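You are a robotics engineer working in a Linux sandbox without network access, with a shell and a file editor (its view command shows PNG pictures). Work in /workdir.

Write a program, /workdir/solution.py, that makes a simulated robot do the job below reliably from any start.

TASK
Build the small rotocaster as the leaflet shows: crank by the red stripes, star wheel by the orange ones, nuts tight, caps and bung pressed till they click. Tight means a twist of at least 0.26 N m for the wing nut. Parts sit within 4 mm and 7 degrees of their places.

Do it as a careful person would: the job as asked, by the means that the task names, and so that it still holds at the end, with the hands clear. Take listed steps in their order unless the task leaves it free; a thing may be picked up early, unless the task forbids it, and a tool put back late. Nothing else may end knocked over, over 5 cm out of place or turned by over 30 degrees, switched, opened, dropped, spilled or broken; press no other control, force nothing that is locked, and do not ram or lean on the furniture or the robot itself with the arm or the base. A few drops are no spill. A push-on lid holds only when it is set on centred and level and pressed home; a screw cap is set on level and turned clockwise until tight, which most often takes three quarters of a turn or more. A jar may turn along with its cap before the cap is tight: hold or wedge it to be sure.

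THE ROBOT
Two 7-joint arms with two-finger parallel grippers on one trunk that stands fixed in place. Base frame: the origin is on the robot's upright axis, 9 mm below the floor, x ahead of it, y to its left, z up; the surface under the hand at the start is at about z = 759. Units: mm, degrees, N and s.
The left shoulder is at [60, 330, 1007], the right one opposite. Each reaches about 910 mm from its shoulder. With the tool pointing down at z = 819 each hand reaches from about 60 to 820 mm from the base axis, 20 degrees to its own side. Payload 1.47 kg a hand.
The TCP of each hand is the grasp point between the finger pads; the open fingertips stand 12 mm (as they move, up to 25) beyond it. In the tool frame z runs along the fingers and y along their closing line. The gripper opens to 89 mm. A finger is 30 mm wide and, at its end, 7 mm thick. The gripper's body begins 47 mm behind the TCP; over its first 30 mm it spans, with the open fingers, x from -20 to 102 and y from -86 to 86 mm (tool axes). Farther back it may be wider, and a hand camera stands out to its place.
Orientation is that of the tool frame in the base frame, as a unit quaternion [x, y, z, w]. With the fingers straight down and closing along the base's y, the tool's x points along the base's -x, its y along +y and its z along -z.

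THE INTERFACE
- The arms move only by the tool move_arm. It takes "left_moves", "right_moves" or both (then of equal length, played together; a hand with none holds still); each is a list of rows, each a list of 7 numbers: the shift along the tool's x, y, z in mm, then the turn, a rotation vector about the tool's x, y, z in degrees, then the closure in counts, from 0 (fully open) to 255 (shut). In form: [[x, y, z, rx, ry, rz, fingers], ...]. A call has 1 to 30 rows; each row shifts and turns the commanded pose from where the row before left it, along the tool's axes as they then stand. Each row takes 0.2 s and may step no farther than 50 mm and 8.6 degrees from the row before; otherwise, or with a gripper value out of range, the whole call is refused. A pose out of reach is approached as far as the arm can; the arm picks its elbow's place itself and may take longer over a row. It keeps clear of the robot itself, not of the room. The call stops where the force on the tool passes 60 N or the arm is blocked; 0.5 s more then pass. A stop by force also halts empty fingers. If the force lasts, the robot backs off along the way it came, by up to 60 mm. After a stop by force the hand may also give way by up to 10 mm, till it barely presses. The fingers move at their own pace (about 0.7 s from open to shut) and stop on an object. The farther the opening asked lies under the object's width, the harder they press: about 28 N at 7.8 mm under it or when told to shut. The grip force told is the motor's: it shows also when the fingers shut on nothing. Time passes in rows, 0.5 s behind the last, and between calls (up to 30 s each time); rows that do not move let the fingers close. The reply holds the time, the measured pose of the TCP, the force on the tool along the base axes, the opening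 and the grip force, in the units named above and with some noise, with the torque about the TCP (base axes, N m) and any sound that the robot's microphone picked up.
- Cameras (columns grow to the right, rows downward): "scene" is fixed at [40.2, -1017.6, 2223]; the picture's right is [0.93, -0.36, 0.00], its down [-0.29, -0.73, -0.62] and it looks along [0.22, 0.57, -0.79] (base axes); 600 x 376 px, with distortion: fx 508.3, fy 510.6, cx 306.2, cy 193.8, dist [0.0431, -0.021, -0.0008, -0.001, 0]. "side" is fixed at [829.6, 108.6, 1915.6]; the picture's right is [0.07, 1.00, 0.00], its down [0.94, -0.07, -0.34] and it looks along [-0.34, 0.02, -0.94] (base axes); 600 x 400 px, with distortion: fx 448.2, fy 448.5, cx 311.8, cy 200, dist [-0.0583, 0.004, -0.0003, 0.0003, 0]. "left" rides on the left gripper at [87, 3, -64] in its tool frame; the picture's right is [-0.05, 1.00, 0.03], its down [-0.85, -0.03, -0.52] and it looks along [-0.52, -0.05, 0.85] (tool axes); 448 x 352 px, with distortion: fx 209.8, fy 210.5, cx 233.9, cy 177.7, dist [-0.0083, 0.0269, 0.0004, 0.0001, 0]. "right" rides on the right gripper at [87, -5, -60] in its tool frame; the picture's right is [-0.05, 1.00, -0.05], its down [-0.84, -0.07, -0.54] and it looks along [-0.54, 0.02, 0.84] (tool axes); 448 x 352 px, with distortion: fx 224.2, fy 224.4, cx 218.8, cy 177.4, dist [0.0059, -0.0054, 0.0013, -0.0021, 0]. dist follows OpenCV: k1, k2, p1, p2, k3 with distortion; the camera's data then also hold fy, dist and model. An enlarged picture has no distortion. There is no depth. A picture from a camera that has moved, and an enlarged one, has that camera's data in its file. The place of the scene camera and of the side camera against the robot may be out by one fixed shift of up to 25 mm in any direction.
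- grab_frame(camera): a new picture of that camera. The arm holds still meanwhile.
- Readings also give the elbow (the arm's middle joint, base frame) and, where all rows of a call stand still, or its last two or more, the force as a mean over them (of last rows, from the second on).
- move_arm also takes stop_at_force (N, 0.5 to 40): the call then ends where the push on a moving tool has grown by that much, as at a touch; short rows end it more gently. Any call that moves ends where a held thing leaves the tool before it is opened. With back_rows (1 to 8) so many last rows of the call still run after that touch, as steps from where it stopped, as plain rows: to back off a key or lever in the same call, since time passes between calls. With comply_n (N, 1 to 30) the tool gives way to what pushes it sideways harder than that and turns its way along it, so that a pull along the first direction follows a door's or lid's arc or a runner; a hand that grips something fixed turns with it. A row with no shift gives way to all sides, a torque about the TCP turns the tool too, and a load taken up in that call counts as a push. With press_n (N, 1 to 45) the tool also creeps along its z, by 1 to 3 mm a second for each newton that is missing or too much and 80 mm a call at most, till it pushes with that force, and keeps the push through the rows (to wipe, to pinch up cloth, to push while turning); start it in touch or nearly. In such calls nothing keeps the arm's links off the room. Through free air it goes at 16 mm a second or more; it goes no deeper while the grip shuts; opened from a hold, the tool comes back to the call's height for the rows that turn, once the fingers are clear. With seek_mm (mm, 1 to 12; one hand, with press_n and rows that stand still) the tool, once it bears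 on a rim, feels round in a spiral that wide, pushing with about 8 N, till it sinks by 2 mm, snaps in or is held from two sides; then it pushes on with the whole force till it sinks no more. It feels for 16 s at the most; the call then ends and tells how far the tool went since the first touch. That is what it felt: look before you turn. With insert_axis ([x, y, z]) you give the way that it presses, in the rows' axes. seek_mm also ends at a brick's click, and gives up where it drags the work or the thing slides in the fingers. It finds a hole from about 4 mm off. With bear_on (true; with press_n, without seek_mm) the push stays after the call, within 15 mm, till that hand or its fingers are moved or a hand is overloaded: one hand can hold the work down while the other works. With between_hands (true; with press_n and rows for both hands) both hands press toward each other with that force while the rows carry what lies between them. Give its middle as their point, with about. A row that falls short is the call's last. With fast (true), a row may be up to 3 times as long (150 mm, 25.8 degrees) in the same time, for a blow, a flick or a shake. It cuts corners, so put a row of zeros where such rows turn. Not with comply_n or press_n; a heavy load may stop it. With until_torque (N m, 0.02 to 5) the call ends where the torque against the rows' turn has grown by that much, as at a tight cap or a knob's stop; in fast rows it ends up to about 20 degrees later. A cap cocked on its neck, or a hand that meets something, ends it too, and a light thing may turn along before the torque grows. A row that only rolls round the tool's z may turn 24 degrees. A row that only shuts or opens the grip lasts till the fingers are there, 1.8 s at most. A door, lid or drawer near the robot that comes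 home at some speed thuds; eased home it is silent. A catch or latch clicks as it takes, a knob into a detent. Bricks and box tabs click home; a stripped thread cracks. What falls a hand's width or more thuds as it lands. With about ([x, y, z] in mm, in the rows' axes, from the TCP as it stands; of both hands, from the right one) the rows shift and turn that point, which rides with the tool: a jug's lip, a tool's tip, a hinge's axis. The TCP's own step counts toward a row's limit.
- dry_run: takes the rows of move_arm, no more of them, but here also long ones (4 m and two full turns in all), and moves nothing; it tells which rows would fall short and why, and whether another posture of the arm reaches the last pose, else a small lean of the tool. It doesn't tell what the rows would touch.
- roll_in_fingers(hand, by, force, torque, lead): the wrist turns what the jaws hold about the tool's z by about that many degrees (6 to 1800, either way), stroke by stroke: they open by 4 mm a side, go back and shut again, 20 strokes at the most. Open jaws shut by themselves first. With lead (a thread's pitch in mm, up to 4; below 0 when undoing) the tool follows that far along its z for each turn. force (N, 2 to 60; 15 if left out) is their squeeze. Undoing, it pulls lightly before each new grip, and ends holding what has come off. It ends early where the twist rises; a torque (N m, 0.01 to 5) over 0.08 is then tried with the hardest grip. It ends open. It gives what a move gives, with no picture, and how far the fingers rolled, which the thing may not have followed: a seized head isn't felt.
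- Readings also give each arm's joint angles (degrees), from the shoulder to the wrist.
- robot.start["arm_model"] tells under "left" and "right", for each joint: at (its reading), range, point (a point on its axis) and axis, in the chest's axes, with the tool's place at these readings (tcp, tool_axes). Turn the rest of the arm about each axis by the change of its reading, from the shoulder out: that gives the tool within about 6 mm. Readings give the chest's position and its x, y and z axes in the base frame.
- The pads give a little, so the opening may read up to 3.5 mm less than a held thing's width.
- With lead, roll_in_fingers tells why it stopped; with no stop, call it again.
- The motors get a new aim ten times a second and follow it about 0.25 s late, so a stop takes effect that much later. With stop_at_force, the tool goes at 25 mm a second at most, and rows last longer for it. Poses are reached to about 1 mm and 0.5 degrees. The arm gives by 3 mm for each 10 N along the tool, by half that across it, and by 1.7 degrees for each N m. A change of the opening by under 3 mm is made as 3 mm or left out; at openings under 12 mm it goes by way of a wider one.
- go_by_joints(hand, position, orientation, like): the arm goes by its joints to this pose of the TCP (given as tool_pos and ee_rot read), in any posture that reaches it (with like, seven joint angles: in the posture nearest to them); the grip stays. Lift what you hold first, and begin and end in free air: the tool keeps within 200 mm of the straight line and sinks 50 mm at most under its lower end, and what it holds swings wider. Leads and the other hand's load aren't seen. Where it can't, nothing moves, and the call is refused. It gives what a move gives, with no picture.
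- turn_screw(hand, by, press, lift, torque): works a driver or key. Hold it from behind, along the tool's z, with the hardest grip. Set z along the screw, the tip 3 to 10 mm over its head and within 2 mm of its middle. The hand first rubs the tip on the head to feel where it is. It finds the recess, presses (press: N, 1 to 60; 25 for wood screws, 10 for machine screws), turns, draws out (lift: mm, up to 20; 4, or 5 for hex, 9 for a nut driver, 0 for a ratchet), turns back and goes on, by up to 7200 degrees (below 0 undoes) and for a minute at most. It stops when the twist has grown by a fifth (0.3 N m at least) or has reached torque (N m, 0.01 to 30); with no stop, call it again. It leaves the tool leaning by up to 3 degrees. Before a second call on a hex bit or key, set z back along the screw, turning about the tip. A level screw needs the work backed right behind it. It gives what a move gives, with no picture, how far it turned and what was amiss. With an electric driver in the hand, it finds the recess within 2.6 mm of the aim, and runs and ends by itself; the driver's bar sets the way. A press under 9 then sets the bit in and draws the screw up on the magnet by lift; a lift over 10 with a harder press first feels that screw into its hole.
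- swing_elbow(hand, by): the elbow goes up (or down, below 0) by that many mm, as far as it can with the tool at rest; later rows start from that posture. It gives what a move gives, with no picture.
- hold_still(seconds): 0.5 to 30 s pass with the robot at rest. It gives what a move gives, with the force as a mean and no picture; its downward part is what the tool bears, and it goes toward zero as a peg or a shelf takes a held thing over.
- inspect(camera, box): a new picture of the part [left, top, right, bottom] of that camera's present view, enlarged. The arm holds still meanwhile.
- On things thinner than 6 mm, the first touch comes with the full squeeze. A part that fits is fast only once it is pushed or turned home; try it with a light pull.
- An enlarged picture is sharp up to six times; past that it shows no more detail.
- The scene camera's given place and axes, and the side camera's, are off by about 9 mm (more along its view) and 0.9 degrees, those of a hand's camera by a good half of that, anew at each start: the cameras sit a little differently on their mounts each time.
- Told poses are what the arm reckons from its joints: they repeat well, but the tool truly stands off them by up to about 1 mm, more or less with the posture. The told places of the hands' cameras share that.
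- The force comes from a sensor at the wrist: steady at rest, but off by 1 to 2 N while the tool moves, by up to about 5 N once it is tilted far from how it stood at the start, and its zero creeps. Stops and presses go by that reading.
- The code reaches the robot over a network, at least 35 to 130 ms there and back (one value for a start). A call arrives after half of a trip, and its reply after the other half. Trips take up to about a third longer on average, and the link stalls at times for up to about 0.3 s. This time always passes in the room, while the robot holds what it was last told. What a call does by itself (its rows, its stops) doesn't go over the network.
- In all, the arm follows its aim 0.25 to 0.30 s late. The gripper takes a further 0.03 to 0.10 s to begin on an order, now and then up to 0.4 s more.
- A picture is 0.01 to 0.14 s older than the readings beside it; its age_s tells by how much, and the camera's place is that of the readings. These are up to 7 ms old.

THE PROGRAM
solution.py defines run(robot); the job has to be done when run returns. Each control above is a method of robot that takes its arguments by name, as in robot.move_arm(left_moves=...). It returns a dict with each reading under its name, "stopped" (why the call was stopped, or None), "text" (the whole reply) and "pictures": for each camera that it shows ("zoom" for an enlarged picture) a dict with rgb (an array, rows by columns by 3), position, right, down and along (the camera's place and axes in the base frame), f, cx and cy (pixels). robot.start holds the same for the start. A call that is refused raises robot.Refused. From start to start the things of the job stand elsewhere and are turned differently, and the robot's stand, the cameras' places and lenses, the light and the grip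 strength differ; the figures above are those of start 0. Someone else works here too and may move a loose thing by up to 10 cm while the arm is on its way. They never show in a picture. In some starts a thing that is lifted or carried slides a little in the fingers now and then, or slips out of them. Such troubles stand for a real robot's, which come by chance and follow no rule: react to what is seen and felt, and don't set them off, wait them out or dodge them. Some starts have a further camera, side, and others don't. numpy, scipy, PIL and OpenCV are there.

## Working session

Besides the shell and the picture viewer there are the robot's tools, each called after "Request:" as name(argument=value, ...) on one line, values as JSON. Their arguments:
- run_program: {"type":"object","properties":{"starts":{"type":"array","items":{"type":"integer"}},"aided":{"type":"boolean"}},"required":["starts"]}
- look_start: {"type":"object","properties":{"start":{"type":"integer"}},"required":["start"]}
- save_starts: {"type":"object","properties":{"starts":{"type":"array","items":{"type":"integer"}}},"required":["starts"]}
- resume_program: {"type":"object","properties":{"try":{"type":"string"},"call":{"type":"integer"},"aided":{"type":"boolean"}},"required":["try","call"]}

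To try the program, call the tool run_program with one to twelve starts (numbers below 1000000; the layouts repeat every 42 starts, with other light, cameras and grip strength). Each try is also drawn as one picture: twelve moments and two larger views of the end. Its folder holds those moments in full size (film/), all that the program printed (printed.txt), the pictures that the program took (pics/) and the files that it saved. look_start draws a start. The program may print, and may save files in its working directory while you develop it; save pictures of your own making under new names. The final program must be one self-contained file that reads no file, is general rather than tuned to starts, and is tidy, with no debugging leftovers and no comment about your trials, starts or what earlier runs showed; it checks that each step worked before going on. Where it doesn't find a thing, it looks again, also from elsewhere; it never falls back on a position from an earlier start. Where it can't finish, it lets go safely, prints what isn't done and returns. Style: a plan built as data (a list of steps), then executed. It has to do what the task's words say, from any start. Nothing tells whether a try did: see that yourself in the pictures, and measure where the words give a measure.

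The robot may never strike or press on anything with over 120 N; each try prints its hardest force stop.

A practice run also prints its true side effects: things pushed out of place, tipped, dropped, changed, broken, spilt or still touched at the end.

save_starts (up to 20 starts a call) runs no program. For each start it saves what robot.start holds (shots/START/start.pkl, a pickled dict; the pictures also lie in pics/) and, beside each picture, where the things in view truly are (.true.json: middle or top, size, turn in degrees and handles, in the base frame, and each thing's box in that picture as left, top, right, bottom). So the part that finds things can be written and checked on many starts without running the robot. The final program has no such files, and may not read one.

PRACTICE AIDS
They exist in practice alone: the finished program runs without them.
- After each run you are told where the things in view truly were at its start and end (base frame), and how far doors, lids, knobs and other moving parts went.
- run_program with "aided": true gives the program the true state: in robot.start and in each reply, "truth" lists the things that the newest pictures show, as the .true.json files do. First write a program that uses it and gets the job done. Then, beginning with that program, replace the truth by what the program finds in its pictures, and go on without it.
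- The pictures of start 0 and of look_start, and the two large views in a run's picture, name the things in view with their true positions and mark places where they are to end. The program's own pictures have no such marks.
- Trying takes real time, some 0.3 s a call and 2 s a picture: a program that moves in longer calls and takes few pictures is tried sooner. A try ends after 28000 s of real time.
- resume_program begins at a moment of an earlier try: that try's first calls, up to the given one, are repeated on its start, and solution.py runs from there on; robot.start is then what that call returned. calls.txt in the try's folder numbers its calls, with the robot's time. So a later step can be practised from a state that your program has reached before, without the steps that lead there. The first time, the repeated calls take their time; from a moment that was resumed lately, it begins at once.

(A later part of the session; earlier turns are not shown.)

```bash
cd /workdir && cat src/a_geometry.py src/b_parts.py src/d_arm.py
```

```text
import collections
import contextlib
import functools
import itertools

import cv2
import numpy as np
from scipy.optimize import least_squares
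from scipy.spatial import cKDTree
from scipy.spatial.transform import Rotation

cv2.setNumThreads(1)

# ---------------------------------------------------------------------------
# Poses and solids (mm and degrees throughout)
# ---------------------------------------------------------------------------

X, Y, Z = np.eye(3)
BEVEL = 0.15


def unit(v):
    v = np.asarray(v, float)
    return v / np.maximum(np.linalg.norm(v, axis=-1, keepdims=True), 1e-12)


def turn(rotvec):
    """Rotation matrix of a rotation vector given in degrees."""
    return cv2.Rodrigues(np.radians(np.asarray(rotvec, float)))[0]


def rotvec(R):
    return Rotation.from_matrix(R[:3, :3]).as_rotvec(degrees=True)


def angle(a, b):
    return np.degrees(np.arccos(np.clip(unit(a) @ unit(b), -1, 1)))


def heading(v):
    return np.degrees(np.arctan2(v[1], v[0]))


def wrap(degrees):
    return (degrees + 180) % 360 - 180


def pose(p=(0, 0, 0), R=np.eye(3)):
    T = np.eye(4)
    T[:3, :3], T[:3, 3] = R, p
    return T


def inverse(T):
    return pose(-T[:3, 3] @ T[:3, :3], T[:3, :3].T)


def carry(T, points):
    """Points of frame T in the frame that T is given in."""
    return np.asarray(points) @ T[:3, :3].T + T[:3, 3]


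def shifted(T, v):
    return pose(T[:3, 3] + v, T[:3, :3])


def nudged(T, twist):
    """T after a shift and a turn about its own origin, both along the outer axes."""
    return pose(T[:3, 3] + twist[:3], turn(twist[3:]) @ T[:3, :3])


def twist_between(A, B):
    return np.r_[B[:3, 3] - A[:3, 3], rotvec(B[:3, :3] @ A[:3, :3].T)]


class Solid:
    """A convex body through two or more matching outlines, less its convex holes."""

    def __init__(self, outlines, colour=None, holes=(), smooth=False):
        self.outlines, self.colour, self.holes, self.smooth = np.array(outlines, float), colour, holes, smooth
        self.vertices = self.outlines.reshape(-1, 3)
        self.middle = self.vertices.mean(0)
        self.radius = np.linalg.norm(self.vertices - self.middle, axis=1).max()
        a, b = self.outlines[:-1], self.outlines[1:]
        end = np.cross(a[0, 1] - a[0, 0], a[0, 2] - a[0, 1])
        normals = unit(np.vstack([end, *np.cross(np.roll(a, -1, 1) - a, b - a), end]))
        anchors = np.vstack([a[0, 0], *a, b[-1, 0]])
        self.normals = normals * np.sign(((anchors - self.middle) * normals).sum(1))[:, None]
        self.offsets = (self.normals * anchors).sum(1)

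    def scaled(self, k):
        return Solid(self.outlines * k, self.colour, [hole.scaled(k) for hole in self.holes], self.smooth)

    def moved(self, T):
        return Solid(carry(T, self.outlines), self.colour, [hole.moved(T) for hole in self.holes], self.smooth)

    def edges(self):
        """Yields (start, end, normal of one face, normal of the other, is rounded off)."""
        n = self.outlines.shape[1]
        faces = [[self.normals[0]] * n, *self.normals[1:-1].reshape(-1, n, 3), [self.normals[-1]] * n]
        for (k, outline), i in itertools.product(enumerate(self.outlines), range(n)):
            yield outline[i], outline[(i + 1) % n], faces[k][i], faces[k + 1][i], False
            if k:
                yield self.outlines[k - 1, i], outline[i], faces[k][i], faces[k][i - 1], self.smooth
        for hole in self.holes:
            for start, end, one, other, _ in list(hole.edges()):
                if abs(self.outside((start + end) / 2)) < 1e-3:
                    mouth, wall = sorted((one, other), key=lambda side: -self.outside((start + end + side) / 2))
                    yield start, end, -wall, mouth, False

    def outside(self, points):
        """About how far the points lie outside the body; holes count as filled."""
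        return (points @ self.normals.T - self.offsets).max(-1)

    def contains(self, points):
        inside = self.outside(points) < 0
        for hole in self.holes:
            inside &= hole.outside(points) > 0
        return inside

    def crossing(self, points, rays):
        """Where points + t * rays enter and leave the body."""
        speed = rays @ self.normals.T
        speed[np.abs(speed) < 1e-9] = 1e-9
        t = (self.offsets - points @ self.normals.T) / speed
        return np.where(speed < 0, t, -np.inf).max(1), np.where(speed > 0, t, np.inf).min(1)

    def hides(self, points, eye):
        """Which points can't be seen from the eye because of this body."""
        rays = eye - points
        length = np.linalg.norm(rays, axis=1)
        rays = rays / length[:, None]
        hidden = np.linalg.norm(np.cross(self.middle - points, rays), axis=1) < self.radius
        if hidden.any():
            points, rays = points[hidden], rays[hidden]
            enter, leave = self.crossing(points, rays)
            enter, leave = np.maximum(enter, 0), np.minimum(leave, length[hidden])
            through = leave - enter
            for hole in self.holes:
                a, b = hole.crossing(points, rays)
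                through -= np.maximum(np.minimum(b, leave) - np.maximum(a, enter), 0)
            hidden[hidden] = through > 0.1
        return hidden


def loft(axis, sections, colour=None, holes=(), smooth=False):
    """A solid along "x", "y" or "z"; sections maps places on that axis to outlines across it."""
    return Solid([np.insert(np.array(outline, float), "xyz".index(axis), at, axis=1)
                  for at, outline in sections.items()], colour, holes, smooth)


def prism(axis, outline, span, colour=None, holes=()):
    return loft(axis, dict.fromkeys(span, outline), colour, holes)


def rectangle(u, v):
    u, v = [(-w / 2, w / 2) if np.isscalar(w) else w for w in (u, v)]
    return [(u[0], v[0]), (u[1], v[0]), (u[1], v[1]), (u[0], v[1])]


def box(x, y, z, colour=None, holes=()):
    """Each extent is a (from, to) pair or a size centred on zero."""
    return prism("z", rectangle(x, y), (-z / 2, z / 2) if np.isscalar(z) else z, colour, holes)


def lathed(axis, diameters, colour=None, at=(0, 0), holes=()):
    """A round solid; diameters maps places on its axis to its diameter there."""
    a = np.linspace(0, 2 * np.pi, 20, endpoint=False)
    circle = np.c_[np.cos(a), np.sin(a)] * 0.503
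    return loft(axis, {place: circle * size + at for place, size in diameters.items()}, colour, holes, True)


def rod(axis, diameter, span, colour=None, at=(0, 0), holes=()):
    return lathed(axis, dict.fromkeys(span, diameter), colour, at, holes)


def mirrored(axis, *solids):
    flip = 1 - 2 * np.eye(3)["xyz".index(axis)]
    return list(solids) + [solid.scaled(flip) for solid in solids]


class Screen:
    """Solids that may stand in the way of a view."""

    def __init__(self, solids):
        self.solids = solids
        self.vertices = np.vstack([solid.vertices for solid in solids])
        ends = np.cumsum([len(solid.vertices) for solid in solids])
        self.spans = [slice(end - len(solid.vertices), end) for solid, end in zip(solids, ends)]
        self.middle = (self.vertices.min(0) + self.vertices.max(0)) / 2
        self.radius = np.linalg.norm(self.vertices - self.middle, axis=1).max()

    def contains(self, points):
        return np.any([solid.contains(points) for solid in self.solids], axis=0)

    def hides(self, points, eye):
        return np.any([solid.hides(points, eye) for solid in self.solids], axis=0)


class Shape(Screen):
    """A thing made of solids, with points spread along its edges."""

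    def __init__(self, solids, scale=1.0):
        super().__init__([solid.scaled(scale) for solid in solids])
        self.spacing = np.clip(self.radius / 25, 1.0, 3.0)
        self._sample_edges(self.spacing)
        self.skin = np.vstack([self.vertices, self.points[::2]])
        self.normals = np.vstack([solid.normals for solid in self.solids])
        self.offsets = np.concatenate([solid.offsets for solid in self.solids])
        self.first_planes = np.cumsum([0] + [len(solid.offsets) for solid in self.solids[:-1]])

    def outside(self, points):
        """About how far the nearest of the points is from the shape; holes count as filled."""
        return np.maximum.reduceat(points @ self.normals.T - self.offsets, self.first_planes, axis=1).min()

    def _sample_edges(self, spacing):
        edges = [edge + (solid.colour,) for solid in self.solids for edge in solid.edges()]
        start, end, one, other, smooth, colour = map(np.array, zip(*edges))
        counts = np.ceil(np.linalg.norm(end - start, axis=1) / spacing - 0.25).astype(int)
        index = np.repeat(np.arange(len(edges)), counts)
        share = np.concatenate([(np.arange(n) + 0.5) / max(n, 1) for n in counts])
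        points = start[index] + share[:, None] * (end - start)[index]
        one, other = one[index], other[index]
        across = unit(one - other) * 0.08
        free = ~(self.contains(points + across) | self.contains(points - across))
        index = index[free]
        self.index, self.share = index, share[free]
        self.points, self.tangents = points[free], unit(end - start)[index]
        self.sides = np.stack([one[free], other[free]], 1)
        self.smooth, self.colours = smooth[index], colour[index]
        outer = np.all([solid.outside(self.points + side * 0.05) > 0 for solid in self.solids
                        for side in self.sides.transpose(1, 0, 2)], axis=0)
        self.points -= BEVEL * self.sides.sum(1) * (outer & ~self.smooth)[:, None]
# ---------------------------------------------------------------------------
# The kit, at its nominal size
# ---------------------------------------------------------------------------


def fork(floor, y, colour):
    """The two prongs of an open bearing."""
    outline = [(4.4, floor), (14, floor), (14, floor + 9), (6.4, floor + 9), (4.4, floor + 7)]
    return mirrored("x", prism("y", outline, y, colour))


def axles(axis, root, drive):
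    """A frame's stub axles; the one toward `drive` (+1 or -1) has a collar and a square end."""
    def stub(diameter, start, end, sign=drive):
        return rod(axis, diameter, (sign * start, sign * end), "steel", at=(0, 18))

    square, tip = rectangle(8, (14, 22)), rectangle(5, (15.5, 20.5))
    start, shoulder, collar, plain_end = root
    return [stub(14, start, shoulder), stub(14, start, shoulder, -drive), stub(8, shoulder, collar),
            stub(8, shoulder, plain_end, -drive), stub(11, collar, collar + 4),
            loft(axis, {drive * (collar + 4): square, drive * (collar + 20): square, drive * (collar + 22): tip},
                 "steel")]


SOLIDS = {
    "board": [
        box(339.8, 219.6, (3.4, 21), "wood",
            holes=[*mirrored("y", box(81, (49.6, 86.6), (9, 21))), rod("z", 14.5, (7, 21), at=(22, 0))]),
        *mirrored("x", box((73.8, 106.1), 202.3, (21, 25), "slate"),
                  box((111.3, 148.9), 95.4, (21, 43), "pale", holes=[box((122.4, 137.8), 60.7, (21, 43))])),
        box((152.2, 167.3), 212.3, (21, 21.3), "red"), box(120.6, (-106.4, -92), (21, 21.3), "orange")],
    "rack": [box(230, 90, (0, 26), "wood",
                 holes=[box((-55.3, -7), 15.3, (18, 26)), box((22, 38), 61.5, (8, 26)), box((82, 98), 61.5, (8, 26))])],
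    "peg": [lathed("z", {0: 12, 1: 14, 46: 14, 47: 12}, "ochre")],
    "rest": [box(79.6, 35.6, (0, 118.6), "green")],
    "upright": [
        prism("y", [(-30, 0), (30, 0), (30, 46), (14, 124), (-14, 124), (-30, 46)], (-7.5, 7.5), "pale"),
        box(28, 15, (124, 133), "pale"), *fork(133, (-7.5, 7.5), "pale")],
    "outer frame": [
        *mirrored("x", box((99.4, 113.6), 170.2, (0, 27.6), "pale")),
        *mirrored("y", box(198.8, (71.1, 85.1), (0, 13.8), "pale"), *fork(13.8, (71.1, 85.1), "white")),
        box((100.3, 112.7), 166.4, (27.6, 27.9), "red"), *axles("x", (113.6, 120.8, 139, 141), 1)],
    "inner frame": [
        *mirrored("x", box((63.2, 75.2), 116.2, (0, 13.8), "pale"),
                  lathed("z", {13.8: 6, 67.5: 6, 69: 4}, "steel", at=(50.2, 0))),
        *mirrored("y", box(126.4, (46.1, 58.2), (0, 25.6), "pale")),
        box(126.4, 68, (0, 13.8), "wood", holes=[box(71, 55.2, (6, 13.8))]),
        box(122.4, (-57.3, -47), (25.6, 25.9), "orange"), *axles("y", (58.2, 68.5, 87, 88), -1)],
    "crank": [box((0, 15.6), 17.8, 17.8, "red", holes=[prism("x", rectangle(8.4, 8.4), (0, 15.6))]),
              box((9, 15.6), (-61.4, -8.9), 17.8, "red"), rod("x", 17.8, (15.6, 52.8), "black", at=(-52, 0))],
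    "star wheel": [
        box(18, 14, 18, "orange", holes=[prism("y", rectangle(8.5, 8.5), (-7, 7))]),
        *mirrored("x", *mirrored("z", prism("y", [(9, 4.8), (21.2, 17), (17, 21.2), (4.8, 9)], (-7, 7),
                                            "orange")))],
    "lower mould": [
        box(69.8, 53.8, (0, 21.8), "white", holes=[rod("z", 34.8, (8, 21.8))]),
        *mirrored("x", *mirrored("y", lathed("z", {21.8: 8.8, 27: 5.3}, "white", at=(27, 19))))],
    "upper mould": [box(69.8, 53.8, (0, 21.8), "white",
                        holes=[rod("z", 13, (14, 21.8)), rod("z", 34.8, (0, 14))])],
    "batten": [box(128, 32, (0, 10), "brown",
                   holes=[rod("z", 20.8, (0, 10)), *mirrored("x", rod("z", 7, (0, 10), at=(50.2, 0)))])],
    "wing nut": [
        rod("z", 19, (0, 2), "steel", holes=[rod("z", 6.7, (0, 2))]),
        rod("z", 13, (2, 10), "steel", holes=[rod("z", 6.7, (2, 10))]),
        *mirrored("x", prism("y", [(5.3, 2), (12.3, 4.4), (18.3, 11), (18.4, 17.6), (16.1, 21), (10.3, 21), (5.3, 10)],
                             (-1.6, 1.6), "steel"))],
    "bung": [rod("z", 12.6, (-6, 0), "yellow"), lathed("z", {0: 18, 24.1: 18, 26.2: 14}, "yellow")],
}
SOLIDS.update({colour + " cap": [box(38.6, 14.2, (8, 19.8), colour),
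                                 *mirrored("x", box((14.5, 19.3), 14.2, (0, 8), colour))]
               for colour in ("blue", "black")})
IN_RACK = [("upright", pose((x, 0, 8), turn(Z * 90))) for x in (30, 90)] + [("bung", pose((-90, 0, 26)))]
SOLIDS["full rack"] = SOLIDS["rack"] + [solid.moved(T) for name, T in IN_RACK for solid in SOLIDS[name]]
RACK_PLACES = IN_RACK + [("star wheel", pose((-31, 0, 39.7)))]
LEAFLET = [prism("y", [(0, 0), (4, 0), (139, 290), (135, 290)], (-207, 207), "paper"),
           box((4, 188), 414, (0, 2), "paper")]
# The leaflet's drawing of the finished job from above: x runs to its right, y up the page.
TOP_VIEW = pose((22, -134, 47), np.column_stack([-Y, unit([135, 0, 290]), unit([-290, 0, 135])]))

# For each kind of thing: how many there are, the colour it is spotted by, the turns that leave it
# unchanged, the axes that point up as it is laid out, and those that may do so after a fall.
ROUND = [turn(Z * a) for a in range(0, 360, 30)]
SINGLE, HALF_TURN = ROUND[:1], ROUND[::6]
BRICK = [A @ B for A in HALF_TURN for B in (np.eye(3), turn(X * 180))]
Kind = collections.namedtuple("Kind", "count colour symmetry ups odd_ups", defaults=([Z], []))
KINDS = {
    "outer frame": Kind(1, "red", SINGLE),
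    "inner frame": Kind(1, "orange", SINGLE),
    "rest": Kind(2, "green", BRICK, [Z], [Y, X]),
    "upright": Kind(2, "pale", HALF_TURN, [Z], [Y]),
    "bung": Kind(1, "yellow", ROUND, [Z], [X, -Z]),
    "batten": Kind(1, "brown", BRICK, [Z], [Y]),
    "crank": Kind(1, "red", SINGLE, [Z], [-Z, unit([1, -0.17, 0])]),
    "star wheel": Kind(1, "orange", [A @ turn(Y * a) for A in BRICK for a in (0, 90)], [Z, Y]),
    "upper mould": Kind(1, "white", HALF_TURN, [Z], [Y, X, -Z]),
    "lower mould": Kind(1, "white", HALF_TURN, [Z], [Y, X, -Z]),
    "peg": Kind(1, "ochre", [A @ B for A in ROUND for B in BRICK[:2]], [Z], [X]),
    "blue cap": Kind(2, "blue", HALF_TURN, [Z, Y], [X, -Z]),
    "black cap": Kind(2, "black", HALF_TURN, [Z, Y], [X, -Z]),
    "wing nut": Kind(2, "steel", HALF_TURN, [Z], [unit([0, 1, -0.41])]),
}
# ---------------------------------------------------------------------------
# An arm with its gripper and camera
# ---------------------------------------------------------------------------

FULL_GAP = 88.8
GIVE = 0.5  # mm that the arm yields for each newton
DOWN = np.diag([1.0, -1.0, -1.0])


class Trouble(Exception):
    """Something didn't work out; the step is looked at afresh."""


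def tool_axes(yaw, lean=(0, 0, 0)):
    """Fingers down with the camera toward `yaw`, then leaning by a rotation vector."""
    return turn(lean) @ turn(Z * yaw) @ DOWN


def yaw_and_lean(T):
    lean = unit(np.cross(-Z, T[:3, 2])) * angle(-Z, T[:3, 2])
    return heading(turn(-lean) @ T[:3, 0]), lean


def tip_reach(gap):
    """How far the fingertips stand beyond the TCP; the fingers swing on links."""
    return np.sqrt(55 ** 2 - ((gap - 18) / 2) ** 2) - 29.9


@functools.lru_cache(maxsize=None)
def hand_boxes(gap):
    """The hand as (low corner, high corner) boxes in the tool frame; the first four are the fingers."""
    tip, half = tip_reach(gap), gap / 2
    finger = np.array([[(-16, half, tip - 42), (16, half + 7, tip)],
                       [(-8.5, half, tip - 46), (8.5, half + 13.5, tip - 8)],
                       [(-14, half + 1, tip - 75), (14, half + 26, tip - 41)],
                       [(-14, half + 1, tip - 85), (14, half + 38, tip - 49)],
                       [(-8, half + 1, tip - 95), (8, min(half + 51, 86), tip - 57)]])
    other = (finger * [1, -1, 1])
    fingers = np.stack([finger, np.sort(other, axis=1)], 1).reshape(-1, 2, 3)
    body = [[(-24, -52, -80), (24, 52, -47)], [(-40, -52, -160), (40, 52, -80)],
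            [(-60, -17, -127), (-30, 17, -76)], [(70, -22, -108), (112, 22, -64)],
            [(35, -8, -130), (80, 8, -88)], [(-46, -46, -290), (46, 46, -160)]]
    return np.vstack([fingers, body])


def box_corners(boxes):
    picks = np.array(list(itertools.product((0, 1), repeat=3)))
    return boxes[:, picks, [0, 1, 2]].reshape(-1, 3)


def box_distance(boxes, points):
    """The least distance between any of the boxes and any of the points."""
    if not len(points):
        return np.inf
    apart = np.maximum(np.maximum(boxes[:, None, 0] - points, points - boxes[:, None, 1]), 0)
    return np.sqrt(np.einsum("bpj,bpj->bp", apart, apart).min())


class Arm:
    def __init__(self, robot, side):
        self.robot, self.side, self.reading = robot, side, robot.start
        self.outward = 1 if side == "left" else -1
        model = robot.start["arm_model"][side]
        chest = pose(robot.start["chest position"], np.array(robot.start["chest axes"]).T)
        self.zero, self.limits = np.array(model["at"]), np.array(model["range"])
        self.pivots, self.axes = carry(chest, model["point"]), unit(model["axis"]) @ chest[:3, :3].T
        self.zero_tool = chest @ pose(model["tcp"], np.array(model["tool_axes"]).T)
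        self.shoulder = self.pivots[0]
        self.lens = View(robot.start["pictures"][side], self.tool)
        self.told_mount = self.mount = self.lens.mount
        self.aim, self.doubt, self.closure = self.tool, 1.0, 0
        self.parking = pose((260, self.outward * 620, 1120), tool_axes(self.outward * 57))
        self.load, self.hold, self.held_gap = None, None, 0.0
        self.idle_force, self.heard = np.zeros(3), ""

    @property
    def tool(self):
        return pose(self.read("tool_pos"), Rotation.from_quat(self.read("ee_rot")).as_matrix())

    @property
    def gap(self):
        return float(self.read("finger_gap"))

    @property
    def force(self):
        return self.read("contact_force") - self.idle_force

    def read(self, name):
        return np.array(self.reading[f"{self.side}_{name}"], float)

    # Kinematics

    def chain(self, joints):
        """The tool's pose and each joint's pivot and axis at these joint angles."""
        R, p, pivots, axes = np.eye(3), np.zeros(3), [], []
        for pivot, axis, by in zip(self.pivots, self.axes, joints - self.zero):
            pivots.append(R @ pivot + p)
            axes.append(R @ axis)
            R = R @ turn(axis * by)
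            p = pivots[-1] - R @ pivot
        return pose(p, R) @ self.zero_tool, np.array(pivots), np.array(axes)

    def solve(self, T, joints):
        """Joint angles near the given ones that put the tool at T, or None."""
        weights = np.array([1, 1, 1, 4, 4, 4])
        for _ in range(30):
            tool, pivots, axes = self.chain(joints)
            error = twist_between(tool, T) * weights
            if np.abs(error).max() < 0.5:
                return joints
            J = np.c_[np.radians(np.cross(axes, tool[:3, 3] - pivots)), axes].T * weights[:, None]
            step = J.T @ np.linalg.solve(J @ J.T + 0.02 * np.eye(6), error)
            joints = joints + step / max(1, np.abs(step).max() / 20)
        return None

    def bearing(self, T):
        return heading(T[:3, 3] - self.shoulder)

    def posture(self, T):
        """The elbow-up joint angles for a tool pose, or None if it is out of easy reach."""
        wrist = T[:3, 3] - 247 * T[:3, 2] - self.shoulder
        if np.linalg.norm(wrist) > 720:
            return None
        bearing = heading(wrist)
        roll = wrap(yaw_and_lean(T)[0] - bearing)
        joints = self.solve(T, np.array([-self.outward * bearing, 10, 0, 105, 0, 65, self.outward * roll]))
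        if joints is None:
            return None
        joints[6] = wrap(joints[6])
        return joints if self.slack(joints) > 0 else None

    def slack(self, joints):
        """How many degrees the joints keep from their ends, the elbow from being stretched."""
        ends = np.minimum(joints - self.limits[:, 0], self.limits[:, 1] - joints)
        return min(ends.min() - 4, ends[6] - 12, joints[3] - 40, 140 - joints[5])

    def strained(self):
        """Whether the joints have wandered far from where they belong."""
        easy = self.posture(self.aim)
        return easy is not None and (np.linalg.norm(self.chain(easy)[1][3] - self.read("elbow")) > 70
                                     or np.abs(easy - self.read("joint angles")).max() > 60)

    def within_reach(self, T):
        """T, drawn toward the shoulder or pushed off it as far as the wrist needs."""
        wrist = T[:3, 3] - 247 * T[:3, 2] - self.shoulder
        out, farthest = np.hypot(*wrist[:2]), np.sqrt(max(655 ** 2 - wrist[2] ** 2, 250 ** 2))
        if not 210 < out < farthest and self.posture(T) is None:
            return shifted(T, unit(wrist * [1, 1, 0]) * (np.clip(out, 210, farthest) - out))
        return T

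    def between(self, A, B):
        """Poses on the way from A to B, rolling the way round that the wrist can."""
        (yaw_a, lean_a), (yaw_b, lean_b) = yaw_and_lean(A), yaw_and_lean(B)
        joints = self.posture(B)
        rolls = [self.outward * self.read("joint angles")[6], 0 if joints is None else self.outward * joints[6]]
        yaw_a, yaw_b = [self.bearing(T) + roll + wrap(yaw - self.bearing(T) - roll)
                        for T, yaw, roll in zip((A, B), (yaw_a, yaw_b), rolls)]
        turning = np.hypot(yaw_b - yaw_a, np.linalg.norm(lean_b - lean_a))
        share = np.linspace(0, 1, int(max(np.linalg.norm(B[:3, 3] - A[:3, 3]) / 35, turning / 7.5)) + 2)
        return [pose(A[:3, 3] + k * (B[:3, 3] - A[:3, 3]),
                     tool_axes(yaw_a + k * (yaw_b - yaw_a), lean_a + k * (lean_b - lean_a))) for k in share]

    # Moving

    def rows(self, path, stride):
        """Rows of move_arm that lead from the commanded pose through the poses of the path."""
        rows, here = [], self.aim
        for T in path:
            shift, by = T[:3, 3] - here[:3, 3], rotvec(inverse(here) @ T)
            n = int(np.ceil(max(np.linalg.norm(shift) / stride, np.linalg.norm(by) / 8.4) - 1e-6))
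            if np.abs([*shift, *by[:2]]).max() < 1e-6:
                shift, by, n = 0 * shift, by * Z, int(np.ceil(abs(by[2]) / 23))
            rows += [[*shift / n @ here[:3, :3] @ turn(by * i / n), *by / n] for i in range(n)]
            here = T
        return rows

    def set_gap(self, gap):
        """The opening that the fingers take from the next move on."""
        self.closure = int(np.clip(round(255 * (1 - gap / FULL_GAP)), 0, 255))

    def call(self, control, **arguments):
        try:
            return getattr(self.robot, control)(**arguments)
        except self.robot.Refused as refusal:
            raise Trouble(f"the {self.side} arm refused: {refusal}") from refusal

    def send(self, rows, **options):
        """Runs the rows; returns why they were stopped, if they were."""
        rows = [[float(v) for v in row] + [self.closure] for row in rows]
        self.reading = self.call("move_arm", **{self.side + "_moves": rows}, **options)
        self.heard += self.reading.get("heard", "")
        if self.load and self.gap < 0.6 * self.held_gap:
            thing, self.load, self.aim, self.doubt = self.load, None, self.tool, 9.0
            thing.pose, thing.astray = self.tool @ self.hold, True
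            raise Trouble(f"the {thing.name} has slipped out of the fingers")
        return self.reading["stopped"]

    def move(self, *path, stride=45, **options):
        """Goes through free air; True unless something stopped it."""
        rows = self.rows(path, stride) + [[0] * 6]
        self.doubt += (0.003 * np.linalg.norm(path[-1][:3, 3] - self.aim[:3, 3])) ** 2 + 1e-3
        self.aim = path[-1]
        if any(self.send(rows[i:i + 30], **options) for i in range(0, len(rows), 30)):
            self.aim, self.doubt = self.tool, 1.0
            return False
        miss = twist_between(self.aim, self.tool)
        arrived = np.abs(miss).max() < 2.5 or self.doubt > 5
        gain = self.doubt / (self.doubt + 0.12) if arrived else 1.0
        self.aim = nudged(self.aim, miss * np.repeat([gain, max(gain, 0.5)], 3))
        self.doubt = 0.12 * gain
        return arrived

    def settle(self, T, point, way):
        """Goes to T, and tries again while this point of the tool ends off the line along `way`."""
        for _ in range(4):
            self.move(T)
            miss = carry(T, point) - carry(self.tool, point)
            if np.linalg.norm(np.cross(miss, way)) < 0.35:
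                return
            T = shifted(T, -0.4 * way)

    def tare(self):
        self.idle_force = self.read("contact_force")

    def advance(self, way, distance, force, stride=4.0):
        """Goes straight on till it is pushed back with this force; True if it was."""
        n = int(np.clip(distance / stride, 1, 29)) + 1
        touched = self.send([[*way @ self.aim[:3, :3] * distance / n, 0, 0, 0]] * n, stop_at_force=force)
        gone = (self.tool - self.aim)[:3, 3] @ way if touched else distance
        self.aim = shifted(self.aim, way * gone)
        return bool(touched)

    def press(self, way, force, path=(), rest=5, **options):
        """Pushes along `way` with this force, all along the path; returns why it was stopped, if it was."""
        rows = self.rows(path, 3) + [[0] * 6] * rest
        stopped = self.send(rows, press_n=float(np.clip(force - self.idle_force @ way, 1, 45)),
                            insert_axis=(way @ self.aim[:3, :3]).tolist(), **options)
        aim = path[-1] if path else self.aim
        self.aim = self.tool if stopped else shifted(aim, way * (((self.tool - aim)[:3, 3] - GIVE * self.force) @ way))
        self.doubt = 9.0
        return stopped

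    def yielded(self, way):
        """The commanded pose, moved so as to take most of the sideways strain off the hand."""
        return shifted(self.aim, 0.25 * (self.force - way * (self.force @ way)))

    def ease(self, way):
        """Stops pushing."""
        self.press(way, 1, rest=4 + int(np.linalg.norm(self.force) / 6))
        self.move(self.tool, stride=3)

    def room_to_roll(self):
        """How many degrees the wrist may still roll anticlockwise (below 0) and clockwise."""
        return np.array([-158, 158]) + self.outward * self.read("joint angles")[6]

    def grip(self, gap):
        self.set_gap(gap)
        self.send([[0] * 6] * 2)

    def rejoin(self, T):
        """Goes to T by the joints, ending elbow-up."""
        if self.posture(T) is None:
            raise Trouble(f"a pose is out of the {self.side} arm's reach")
        self.reading = self.call(
            "go_by_joints", hand=self.side, position=T[:3, 3].tolist(), like=self.posture(T).tolist(),
            orientation=Rotation.from_matrix(T[:3, :3]).as_quat().tolist())
        self.aim, self.doubt = self.tool, 1.0

    # Looking

    def fingers(self, gap=None):
        """The fingers as a shape, a little enlarged, to tell what they hide."""
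        boxes = hand_boxes(self.gap if gap is None else gap)[:6] + [[-1.2], [1.2]]
        return Screen([box(*extents.T) for extents in boxes])

    def picture(self, window=None):
        """A picture from the hand: all of it, or the window (left, top, right, bottom) enlarged."""
        if window is None:
            picture = self.call("grab_frame", camera=self.side)["pictures"][self.side]
        else:
            window = [int(round(v)) for v in window]
            picture = self.call("inspect", camera=self.side, box=window)["pictures"]["zoom"]
        view = View(picture, camera_pose(picture) @ inverse(self.told_mount), self.mount)
        view.arm, view.screens = self, [(self.fingers(), view.carrier)]
        return view

    def look(self, points, margin=1.25):
        """An enlarged picture that takes in these points."""
        size = self.lens.size
        pixels = np.clip(self.lens.project(points, self.tool @ self.mount), 0, size)
        half = size * np.clip((np.ptp(pixels, axis=0) * margin / size).max(), 1 / 6, 0.995) / 2
        middle = np.clip((pixels.min(0) + pixels.max(0)) / 2, half, size - half)
        return self.picture([*middle - half, *middle + half])

    def with_camera_at(self, eye, R):
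        return pose(eye - R @ self.mount[:3, 3], R)
```

```bash
cd /workdir && cat src/e_bench.py src/h_handling.py
```

```text
# ---------------------------------------------------------------------------
# The bench: what stands on it, and how to get about without touching it
# ---------------------------------------------------------------------------

CELL, CORNER, CELLS = 5, np.array([-100, -1000]), (280, 400)
USUAL_TABLE = 750
SLIDE = 30  # how far a load may slide down in the fingers unnoticed


def cells(points):
    return tuple(np.clip((points[:, :2] - CORNER) / CELL + 0.5, 0, np.array(CELLS) - 1).astype(int).T)


def cell_points(z):
    return np.dstack([*(np.indices(CELLS) * CELL + CORNER[:, None, None]), np.full(CELLS, z)])


@functools.lru_cache(maxsize=None)
def hand_points(gap):
    """Points at most 45 mm apart throughout the hand."""
    return np.vstack([list(itertools.product(*[np.linspace(a, b, int((b - a) / 45) + 2) for a, b in extents.T]))
                      for extents in hand_boxes(gap)])


class Thing:
    def __init__(self, name, shape, T):
        self.name, self.shape, self.pose = name, shape, T
        self.astray = False  # it has left its pose, and must be searched for
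        self.examined = False  # its pose was worked out from several sides
        self.host, self.place = None, None  # what it is built onto, and where it belongs within that

    @property
    def middle(self):
        return carry(self.pose, self.shape.middle)

    @property
    def corners(self):
        return carry(self.pose, self.shape.vertices)


def footprint(thing, margin=0):
    """The cells under a thing's corners, as pixels of a map."""
    return np.array(cells(thing.corners + margin * unit((thing.corners - thing.middle) * [1, 1, 0]))[::-1]).T


class Obstacles:
    """The table, the robot's trunk and some things, as they stand at one moment."""

    def __init__(self, things, table):
        self.things, self.table = things, table
        self.points = np.vstack([np.zeros((1, 3))] + [carry(thing.pose, thing.shape.skin) for thing in things])

    def heights(self):
        heights = np.full(CELLS, self.table + (0 if self.things else 200), np.float32)
        heights[cell_points(0)[..., 0] < 110] = 1080
        np.maximum.at(heights, cells(self.points), self.points[:, 2])
        return cv2.dilate(heights, cv2.getStructuringElement(cv2.MORPH_ELLIPSE, (13, 13)))

    def clearance(self, T, gap):
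        """How far the hand at T keeps from everything, up to 12 mm."""
        boxes = hand_boxes(gap)
        corners = carry(T, box_corners(boxes))
        room = min(corners[:, 2].min() - self.table, 12)
        if room > 0:
            near = ((self.points > corners.min(0) - room) & (self.points < corners.max(0) + room)).all(1)
            room = min(room, box_distance(boxes, carry(inverse(T), self.points[near])))
        for thing in self.things:
            near = np.linalg.norm(corners - thing.middle, axis=1) < thing.shape.radius + room
            if room > 0 and near.any():
                room = min(room, thing.shape.outside(carry(inverse(thing.pose), corners[near])))
        return room

    def rise(self, T, points):
        """How far the tool must rise from T for these points of its frame to pass over everything."""
        points = carry(T, points)
        return max((self.heights[cells(points)] - points[:, 2]).max() + 22, 0)


class Bench:
    def __init__(self, robot):
        self.arms = [Arm(robot, side) for side in ("left", "right")]
        self.things, self.placed, self.active, self.doubted = [], {}, None, False
        self.mishaps = []  # the tool poses at which something went wrong
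        self.table, self.scale, self.shapes, self.bare = USUAL_TABLE, 1.0, {}, np.zeros(CELLS, np.float32)

    def shape(self, name):
        if (name, self.scale) not in self.shapes:
            self.shapes[name, self.scale] = Shape(LEAFLET) if name == "leaflet" else Shape(SOLIDS[name], self.scale)
        return self.shapes[name, self.scale]

    def sized(self, T):
        """A pose within the nominal kit, for the kit at hand."""
        return pose(T[:3, 3] * self.scale, T[:3, :3])

    def add(self, name, T):
        self.things.append(Thing(name, self.shape(name), T))
        return self.things[-1]

    def named(self, name):
        return [thing for thing in self.present() if thing.name == name]

    def present(self, *left_out):
        return [thing for thing in self.things if thing not in left_out and not thing.astray]

    def screens(self, *left_out):
        return [(thing.shape, thing.pose) for thing in self.present(*left_out)]

    def obstacles(self, *left_out):
        return Obstacles(self.present(*left_out), self.table)

    def shift(self, thing, T):
        """Notes that a thing, with all that is built on it, is at T."""
        for rider in self.things:
            if rider.host is thing:
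                self.shift(rider, T @ inverse(thing.pose) @ rider.pose)
        thing.pose = pose(T[:3, 3], turn(rotvec(T)))

    def bulk(self, arm, slide=0):
        """Points throughout the hand and its load, in the tool frame."""
        points = [hand_points(0), hand_points(int(max(arm.gap, FULL_GAP * (1 - arm.closure / 255))))]
        if arm.load:
            load = carry(arm.hold, arm.load.shape.skin[::3])
            points += [load, load + Z * slide, load - arm.aim[2, :3] * slide]
        return np.vstack(points)

    def over(self, arm, T, least, slide=0):
        """T, raised by at least so much, and till the hand and its load are above everything."""
        return arm.within_reach(shifted(T, Z * max(self.obstacles(arm.load).rise(T, self.bulk(arm, slide)), least)))

    def route(self, arm, T):
        """Poses that lead up from where the hand is, over everything on the way, and down to T."""
        obstacles, points = self.obstacles(arm.load), self.bulk(arm, SLIDE)
        path = arm.between(arm.aim, T)
        levels = np.array([P[2, 3] + obstacles.rise(P, points) for P in path])
        levels = np.minimum(np.maximum.accumulate(levels), np.maximum.accumulate(levels[::-1])[::-1])
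        path = [arm.within_reach(shifted(P, Z * (level - P[2, 3]))) for P, level in zip(path, levels)]
        return [self.over(arm, arm.aim, 0), *[shifted(P, Z * obstacles.rise(P, points)) for P in path], T]

    def straighten(self, arm, T):
        """Goes by the joints to T, or as far above it as the swing needs; False if there is no room."""
        obstacles, points = self.obstacles(arm.load), self.bulk(arm, SLIDE)
        for up in (0 * Z, 25 * Z, 60 * Z, 120 * Z):
            now, easy = arm.solve(shifted(arm.aim, up), arm.read("joint angles")), arm.posture(shifted(T, up))
            if now is not None and easy is not None and all(
                    obstacles.rise(arm.chain(joints)[0], points) < 10 for joints in np.linspace(now, easy, 12)):
                if up.any():
                    arm.move(shifted(arm.aim, up))
                arm.rejoin(shifted(T, up))
                return True
        return False

    def travel(self, arm, T):
        """Takes the hand to T, a pose with free air above it, once the other arm is out of the way."""
        if self.active not in (None, arm):
            self.park(self.active)
        self.active = arm
        for _ in range(3):
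            path = self.route(arm, T)
            if not arm.move(*path[:-1]) or arm.strained():
                self.straighten(arm, path[-2])
            if np.linalg.norm((arm.aim - path[-2])[:2, 3]) < 15:
                break
        else:
            raise Trouble(f"the {arm.side} arm was held up on its way")
        if np.abs(twist_between(arm.aim, T)).max() > 1.5 and not arm.move(T):
            raise Trouble(f"the {arm.side} hand can't get down to its place")

    def park(self, arm):
        self.travel(arm, arm.parking)
        self.active = None
# ---------------------------------------------------------------------------
# Taking, carrying and putting in
# ---------------------------------------------------------------------------

SEEN, CLEARLY_SEEN = 0.5, 0.7
OVERSHOOT = 8  # a part that goes this far beyond its place has missed it
LOOK_ALIKES = {"lower mould": "upper mould"}
# Where a part is tried, one after the other: mm along the line of sight and across it.
PECKS = [(0, 0), (0, 0), (1, 0), (-1, 0), (0, 0.9), (0, -0.9), (2, 0), (-2, 0), (1, 1), (-1, -1), (1, -1), (-1, 1)]


def sight(bench, arm, thing, spread, slack):
    """Fits a thing to a fresh close picture; returns its pose and how well the picture bears that out."""
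    view = arm.look(np.vstack([thing.corners + offset for offset in slack * np.array([X, -X, Y, -Y])]), 1.1)
    screens = bench.screens(thing)
    T = fit(thing.shape, thing.pose, [view], spread, screens, slack)
    score = support(thing.shape, T, [view], screens)
    for twin in bench.named(LOOK_ALIKES.get(thing.name)) if not thing.host else ():
        if support(twin.shape, T, [view], screens) > max(score, SEEN):
            T, twin.pose = twin.pose, T
            return T, CLEARLY_SEEN
    return T, max(score, 1.35 * merit(thing.shape, T, [view], screens))


def fit_in_hand(bench, arm, view, starts=()):
    """Finds how the load sits between the pads; False if it can't be made out.

    Where it no longer sits as it did, the starts, each a (slide down, swing) pair, are tried as well.
    """
    thing, tool, screens = arm.load, view.carrier, bench.screens(arm.load)
    pads = tool @ pose(Z * (tip_reach(arm.gap) - 6))
    within = inverse(pads) @ tool @ arm.hold
    plain, in_front = exposure(view, thing.shape, pads @ within, screens)
    hidden = blind(view, in_front)

    def trial(slide, swing, spread, slack):
        T = nudged(pads, [0, 0, -slide, *tool[:3, 1] * swing]) @ within
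        T = fit(thing.shape, T, [view], spread, screens, slack, tool[:3, :3], pads[:3, 3])
        moved, borne = twist_between(pads, T @ inverse(within)), support(thing.shape, T, [view], screens)
        oddness = (0.03 * (max(moved[2], 0) + np.log1p(np.linalg.norm(moved[:3]))) + 0.003 * np.linalg.norm(moved[3:])
                   + 0.004 * slack + 0.3 * max(plain - exposure(view, thing.shape, T, screens)[0], 0))
        return (borne ** 0.5 * explained(view, thing.shape, T, hidden) - oddness if borne > SEEN else -1), T

    trials = [trial(0, 0, [0.8, 0.5, 0.4, 0.2, 0.5, 0.2], 2)]
    for slide, swing in starts:
        if max(score for score, _ in trials) < (0.85 if slide < 10 and not swing else 0.7):
            trials.append(trial(slide, swing, [1.2 + slide / 8, 0.5, 2.5, 0.4, 4.5, 0.4], 6.5))
    score, T = max(trials, key=lambda entry: entry[0])
    if score > 0:
        thing.pose, arm.hold = T, inverse(tool) @ T
    return score > 0


def check_hold(bench, arm):
    corners = carry(arm.tool @ arm.hold, arm.load.shape.vertices)
    view = arm.look(np.vstack([corners, corners - 15 * Z]), 1.3)
    return fit_in_hand(bench, arm, view, itertools.product(range(0, 45, 5), (0, -12, 12, -25, 25)))


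def opening(bench, T, width):
    """The widest useful gap with which the hand has room on its way down to T."""
    obstacles = bench.obstacles()
    gaps = [min(width + extra, FULL_GAP) for extra in (20, 14, 9, 6)]
    return max(gaps, key=lambda gap: min(obstacles.clearance(shifted(T, Z * up), gap) for up in (0, 15, 35)) + 0.01 * gap)


def withdraw(bench, arm):
    arm.move(shifted(arm.aim, Z * 20), stride=8)
    arm.move(arm.within_reach(shifted(arm.aim, Z * 20)), bench.over(arm, arm.aim, 35))


def take(bench, thing, transfer):
    """Picks a thing up; False if it turns out to lie so that the transfer must be planned anew."""
    arm, grasp = transfer.arm, transfer.start @ inverse(transfer.hold)
    arm.set_gap(transfer.width + 30)
    bench.travel(arm, bench.over(arm, grasp, 50))
    T, score = sight(bench, arm, thing, on_table(4), 7)
    if score < (SEEN if thing.examined else CLEARLY_SEEN):
        if score > 0.8 * SEEN and not thing.examined and examine(bench, thing) > CREDIBLE:
            return False
        thing.astray = True
        raise Trouble(f"the {thing.name} isn't where it was")
    moved = np.abs(carry(T, thing.shape.vertices) - thing.corners).max()
    grasp, thing.pose = T @ inverse(thing.pose) @ grasp, T
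    if moved > 6 or bench.obstacles(thing).clearance(grasp, min(transfer.width + 6, FULL_GAP)) < 0.3:
        return False
    arm.set_gap(opening(bench, grasp, transfer.width))
    fingertips = carry(grasp, box_corners(hand_boxes(transfer.width)[:2]))[:, 2].min()
    arm.settle(shifted(grasp, Z * (thing.corners[:, 2].max() + 8 - fingertips)), Z * 20, -Z)
    if arm.advance(-Z, arm.aim[2, 3] - grasp[2, 3], 5, 3):
        if arm.tool[2, 3] - grasp[2, 3] > 2.5:
            raise Trouble(f"the fingers met something on their way round the {thing.name}")
        arm.move(shifted(arm.aim, Z * (1 + tip_reach(transfer.width) - tip_reach(arm.gap))))
    arm.grip(0)
    if not max(transfer.width - 4.5, 1.5) < arm.gap < transfer.width + 2:
        arm.grip(opening(bench, arm.tool, max(arm.gap, transfer.width)))
        raise Trouble(f"the fingers missed the {thing.name}")
    arm.hold = shifted(transfer.hold, carry(inverse(arm.tool), grasp[:3, 3]) * [1, 0, 1])
    arm.load, arm.held_gap = thing, arm.gap
    arm.move(shifted(arm.aim, Z * 30), stride=10)
    return True


def let_go(bench, arm):
    thing, arm.load = arm.load, None
    thing.pose, thing.examined = arm.tool @ arm.hold, False
    arm.grip(opening(bench, arm.tool, arm.gap + 1))
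    withdraw(bench, arm)


def set_down(bench, arm, T):
    """Sets the load down on the table, in the pose T or below it."""
    thing = arm.load
    bench.travel(arm, bench.over(arm, T @ inverse(arm.hold), 25, SLIDE))
    sure = check_hold(bench, arm)
    poised = shifted(T @ inverse(arm.hold), Z * 6)
    arm.move(bench.over(arm, poised, 15))
    arm.advance(-Z, arm.aim[2, 3] - poised[2, 3], 3)
    arm.advance(-Z, HOP + 12, 2.5, 1.2)
    let_go(bench, arm)
    thing.pose = shifted(T, (thing.pose - T)[:3, 3] * [1, 1, 0])
    thing.pose[2, 3] += bench.table - thing.corners[:, 2].min()
    thing.astray = not sure


def put_aside(bench, arm):
    """Sets the load down at a free spot, however it sits in the hand."""
    thing, kind, seat = arm.load, KINDS[arm.load.name], inverse(arm.hold)
    planner, spots = Planner(bench, thing), free_spots(bench, thing)
    for hop, up in itertools.product((HOP, 3 * HOP), kind.ups + kind.odd_ups):
        poses = [shifted(U, Z * hop) for T in lying(thing, spots, up) for U in alike(thing, T)]
        cost, T = planner.best_end(arm, np.reshape(poses, (-1, 4, 4)), seat, seat, arm.gap, 0 * Z, MOST_COST)
        if cost < np.inf:
            return set_down(bench, arm, T)
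    raise Trouble(f"there is no room to set the {thing.name} down")


def arrival_for(bench, step):
    back = bench.placed[step.host].pose[:3, :3] @ step.way * [-1, -1, 0] * (step.depth + 8) * (step.way[2] == 0)
    return Arrival(back, step.finish == "screw")


def fetch(bench, step):
    """Gets the step's part into a hand, gripped so that it can be put in; returns that transfer."""
    for _ in range(8):
        goal, route, thing = bench.placed[step.host].pose @ bench.sized(step.at), [], None
        planners = [Planner(bench, part) for part in bench.named(step.part) if not part.host]
        for legs, good_enough in ((1, 0), (2, 30), (3, 1000)):
            for planner in planners if route_cost(route) > good_enough else ():
                better = planner.route([goal], arrival_for(bench, step), legs, route_cost(route))
                route, thing = (better, planner.thing) if better else (route, thing)
        if not route:
            for planner in planners:
                planner.thing.astray = True
            raise Trouble(f"no {step.part} lies so that it can be taken")
        if take(bench, thing, route[0]):
            if len(route) == 1:
                return route[0]
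            set_down(bench, route[0].arm, route[0].goal)
    raise Trouble(f"no good grip on the {step.part} was found")


def host_in(bench, view, host, place):
    """The host's pose as the view shows it, truest near this place within it."""
    tilt = np.clip(12 / host.shape.radius, 0.05, 0.3)
    return fit(host.shape, host.pose, [view], [1, 1, 0.5, tilt, tilt, 0.3], bench.screens(host), 3,
               pivot=(host.pose @ place)[:3, 3])


def line_up(bench, arm, step, place, starts):
    """Looks at the load and its host together; returns the tool pose that puts the one in its place."""
    host, skin = bench.placed[step.host], arm.load.shape.skin
    ahead = carry(place, skin) @ step.way
    leading = skin[ahead > ahead.max() - 28]
    mouth = carry(host.pose @ shifted(place, -step.way * step.depth), leading)
    around = mouth.mean(0) + 25 * np.vstack([np.eye(3), -np.eye(3)])
    view = arm.look(np.vstack([carry(arm.tool @ arm.hold, leading), mouth, around]), 1.5)
    if not fit_in_hand(bench, arm, view, starts) and starts:
        raise Trouble(f"the {arm.load.name} has shifted in the fingers")
    return host_in(bench, view, host, place) @ place @ inverse(arm.hold)


def feel_in(arm, home, way, force):
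    """Eases the load along `way` toward the tool pose `home`; returns how far short of that it ends."""
    def short():
        return (home - arm.tool)[:3, 3] @ way

    before = np.inf
    for _ in range(8):
        touched = arm.advance(way, max(short(), -1) + 3, 3, 1.5)
        before = min(before, short())
        if touched or way[2] > -0.5:
            arm.press(way, force)
            if before - short() < 0.6 or short() < 0.5:
                break
        elif short() < -OVERSHOOT:
            break
        arm.ease(way)
    return short()


def insert(bench, step, transfer):
    """Brings the load into its place, and keeps hold of it."""
    arm, host, thing = transfer.arm, bench.placed[step.host], transfer.arm.load
    place, depth, finish = inverse(host.pose) @ transfer.goal, step.depth * bench.scale, FINISHES[step.finish]

    def poised():
        return host.pose @ shifted(place, -step.way * (depth + 5)) @ inverse(arm.hold)

    bench.travel(arm, bench.over(arm, poised(), 25, SLIDE))
    if not check_hold(bench, arm):
        raise Trouble(f"the {thing.name} can't be made out in the hand")
    T, score = sight(bench, arm, host, on_table(3, 1), 8)
    if score < 0.8 * SEEN:
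        bench.doubted = True
        raise Trouble(f"the {host.name} isn't where it was")
    bench.shift(host, T)
    way, home = host.pose[:3, :3] @ step.way, host.pose @ place @ inverse(arm.hold)
    if arm.posture(poised()) is None or bench.obstacles(thing).clearance(shifted(home, Z), arm.gap) < 0.1:
        raise Trouble(f"the {thing.name} has shifted too far in the fingers")
    arm.move(bench.over(arm, poised(), 15))
    arm.move(shifted(poised(), Z * (arm.aim - poised())[2, 3]))
    if arm.advance(-Z, (arm.aim - poised())[2, 3], 4):
        raise Trouble(f"the {thing.name} met something on its way down")
    arm.heard = ""
    arm.tare()
    for along, across in PECKS:
        home = line_up(bench, arm, step, place, [(0, 0), (5, 0)])
        aside = unit(np.cross(way, thing.middle - (arm.tool @ arm.mount)[:3, 3]))
        home = shifted(home, along * np.cross(aside, way) + across * aside)
        arm.settle(shifted(home, -way * (depth + 3)), arm.hold[:3, 3], way)
        short = feel_in(arm, home, way, finish.nudge)
        if short < -OVERSHOOT:
            break
        arm.ease(way)
        if short < finish.proud:
            miss = twist_between(line_up(bench, arm, step, place, []) @ arm.hold, thing.pose)
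            if -miss[:3] @ way < finish.proud + 1.5:
                thing.host, thing.place, bench.placed[step.label] = host, place, thing
                return
        arm.move(shifted(arm.aim, -way * (depth + 5 - min(short, depth))), stride=4)
    bench.doubted = True
    raise Trouble(f"the {thing.name} won't go in")
```

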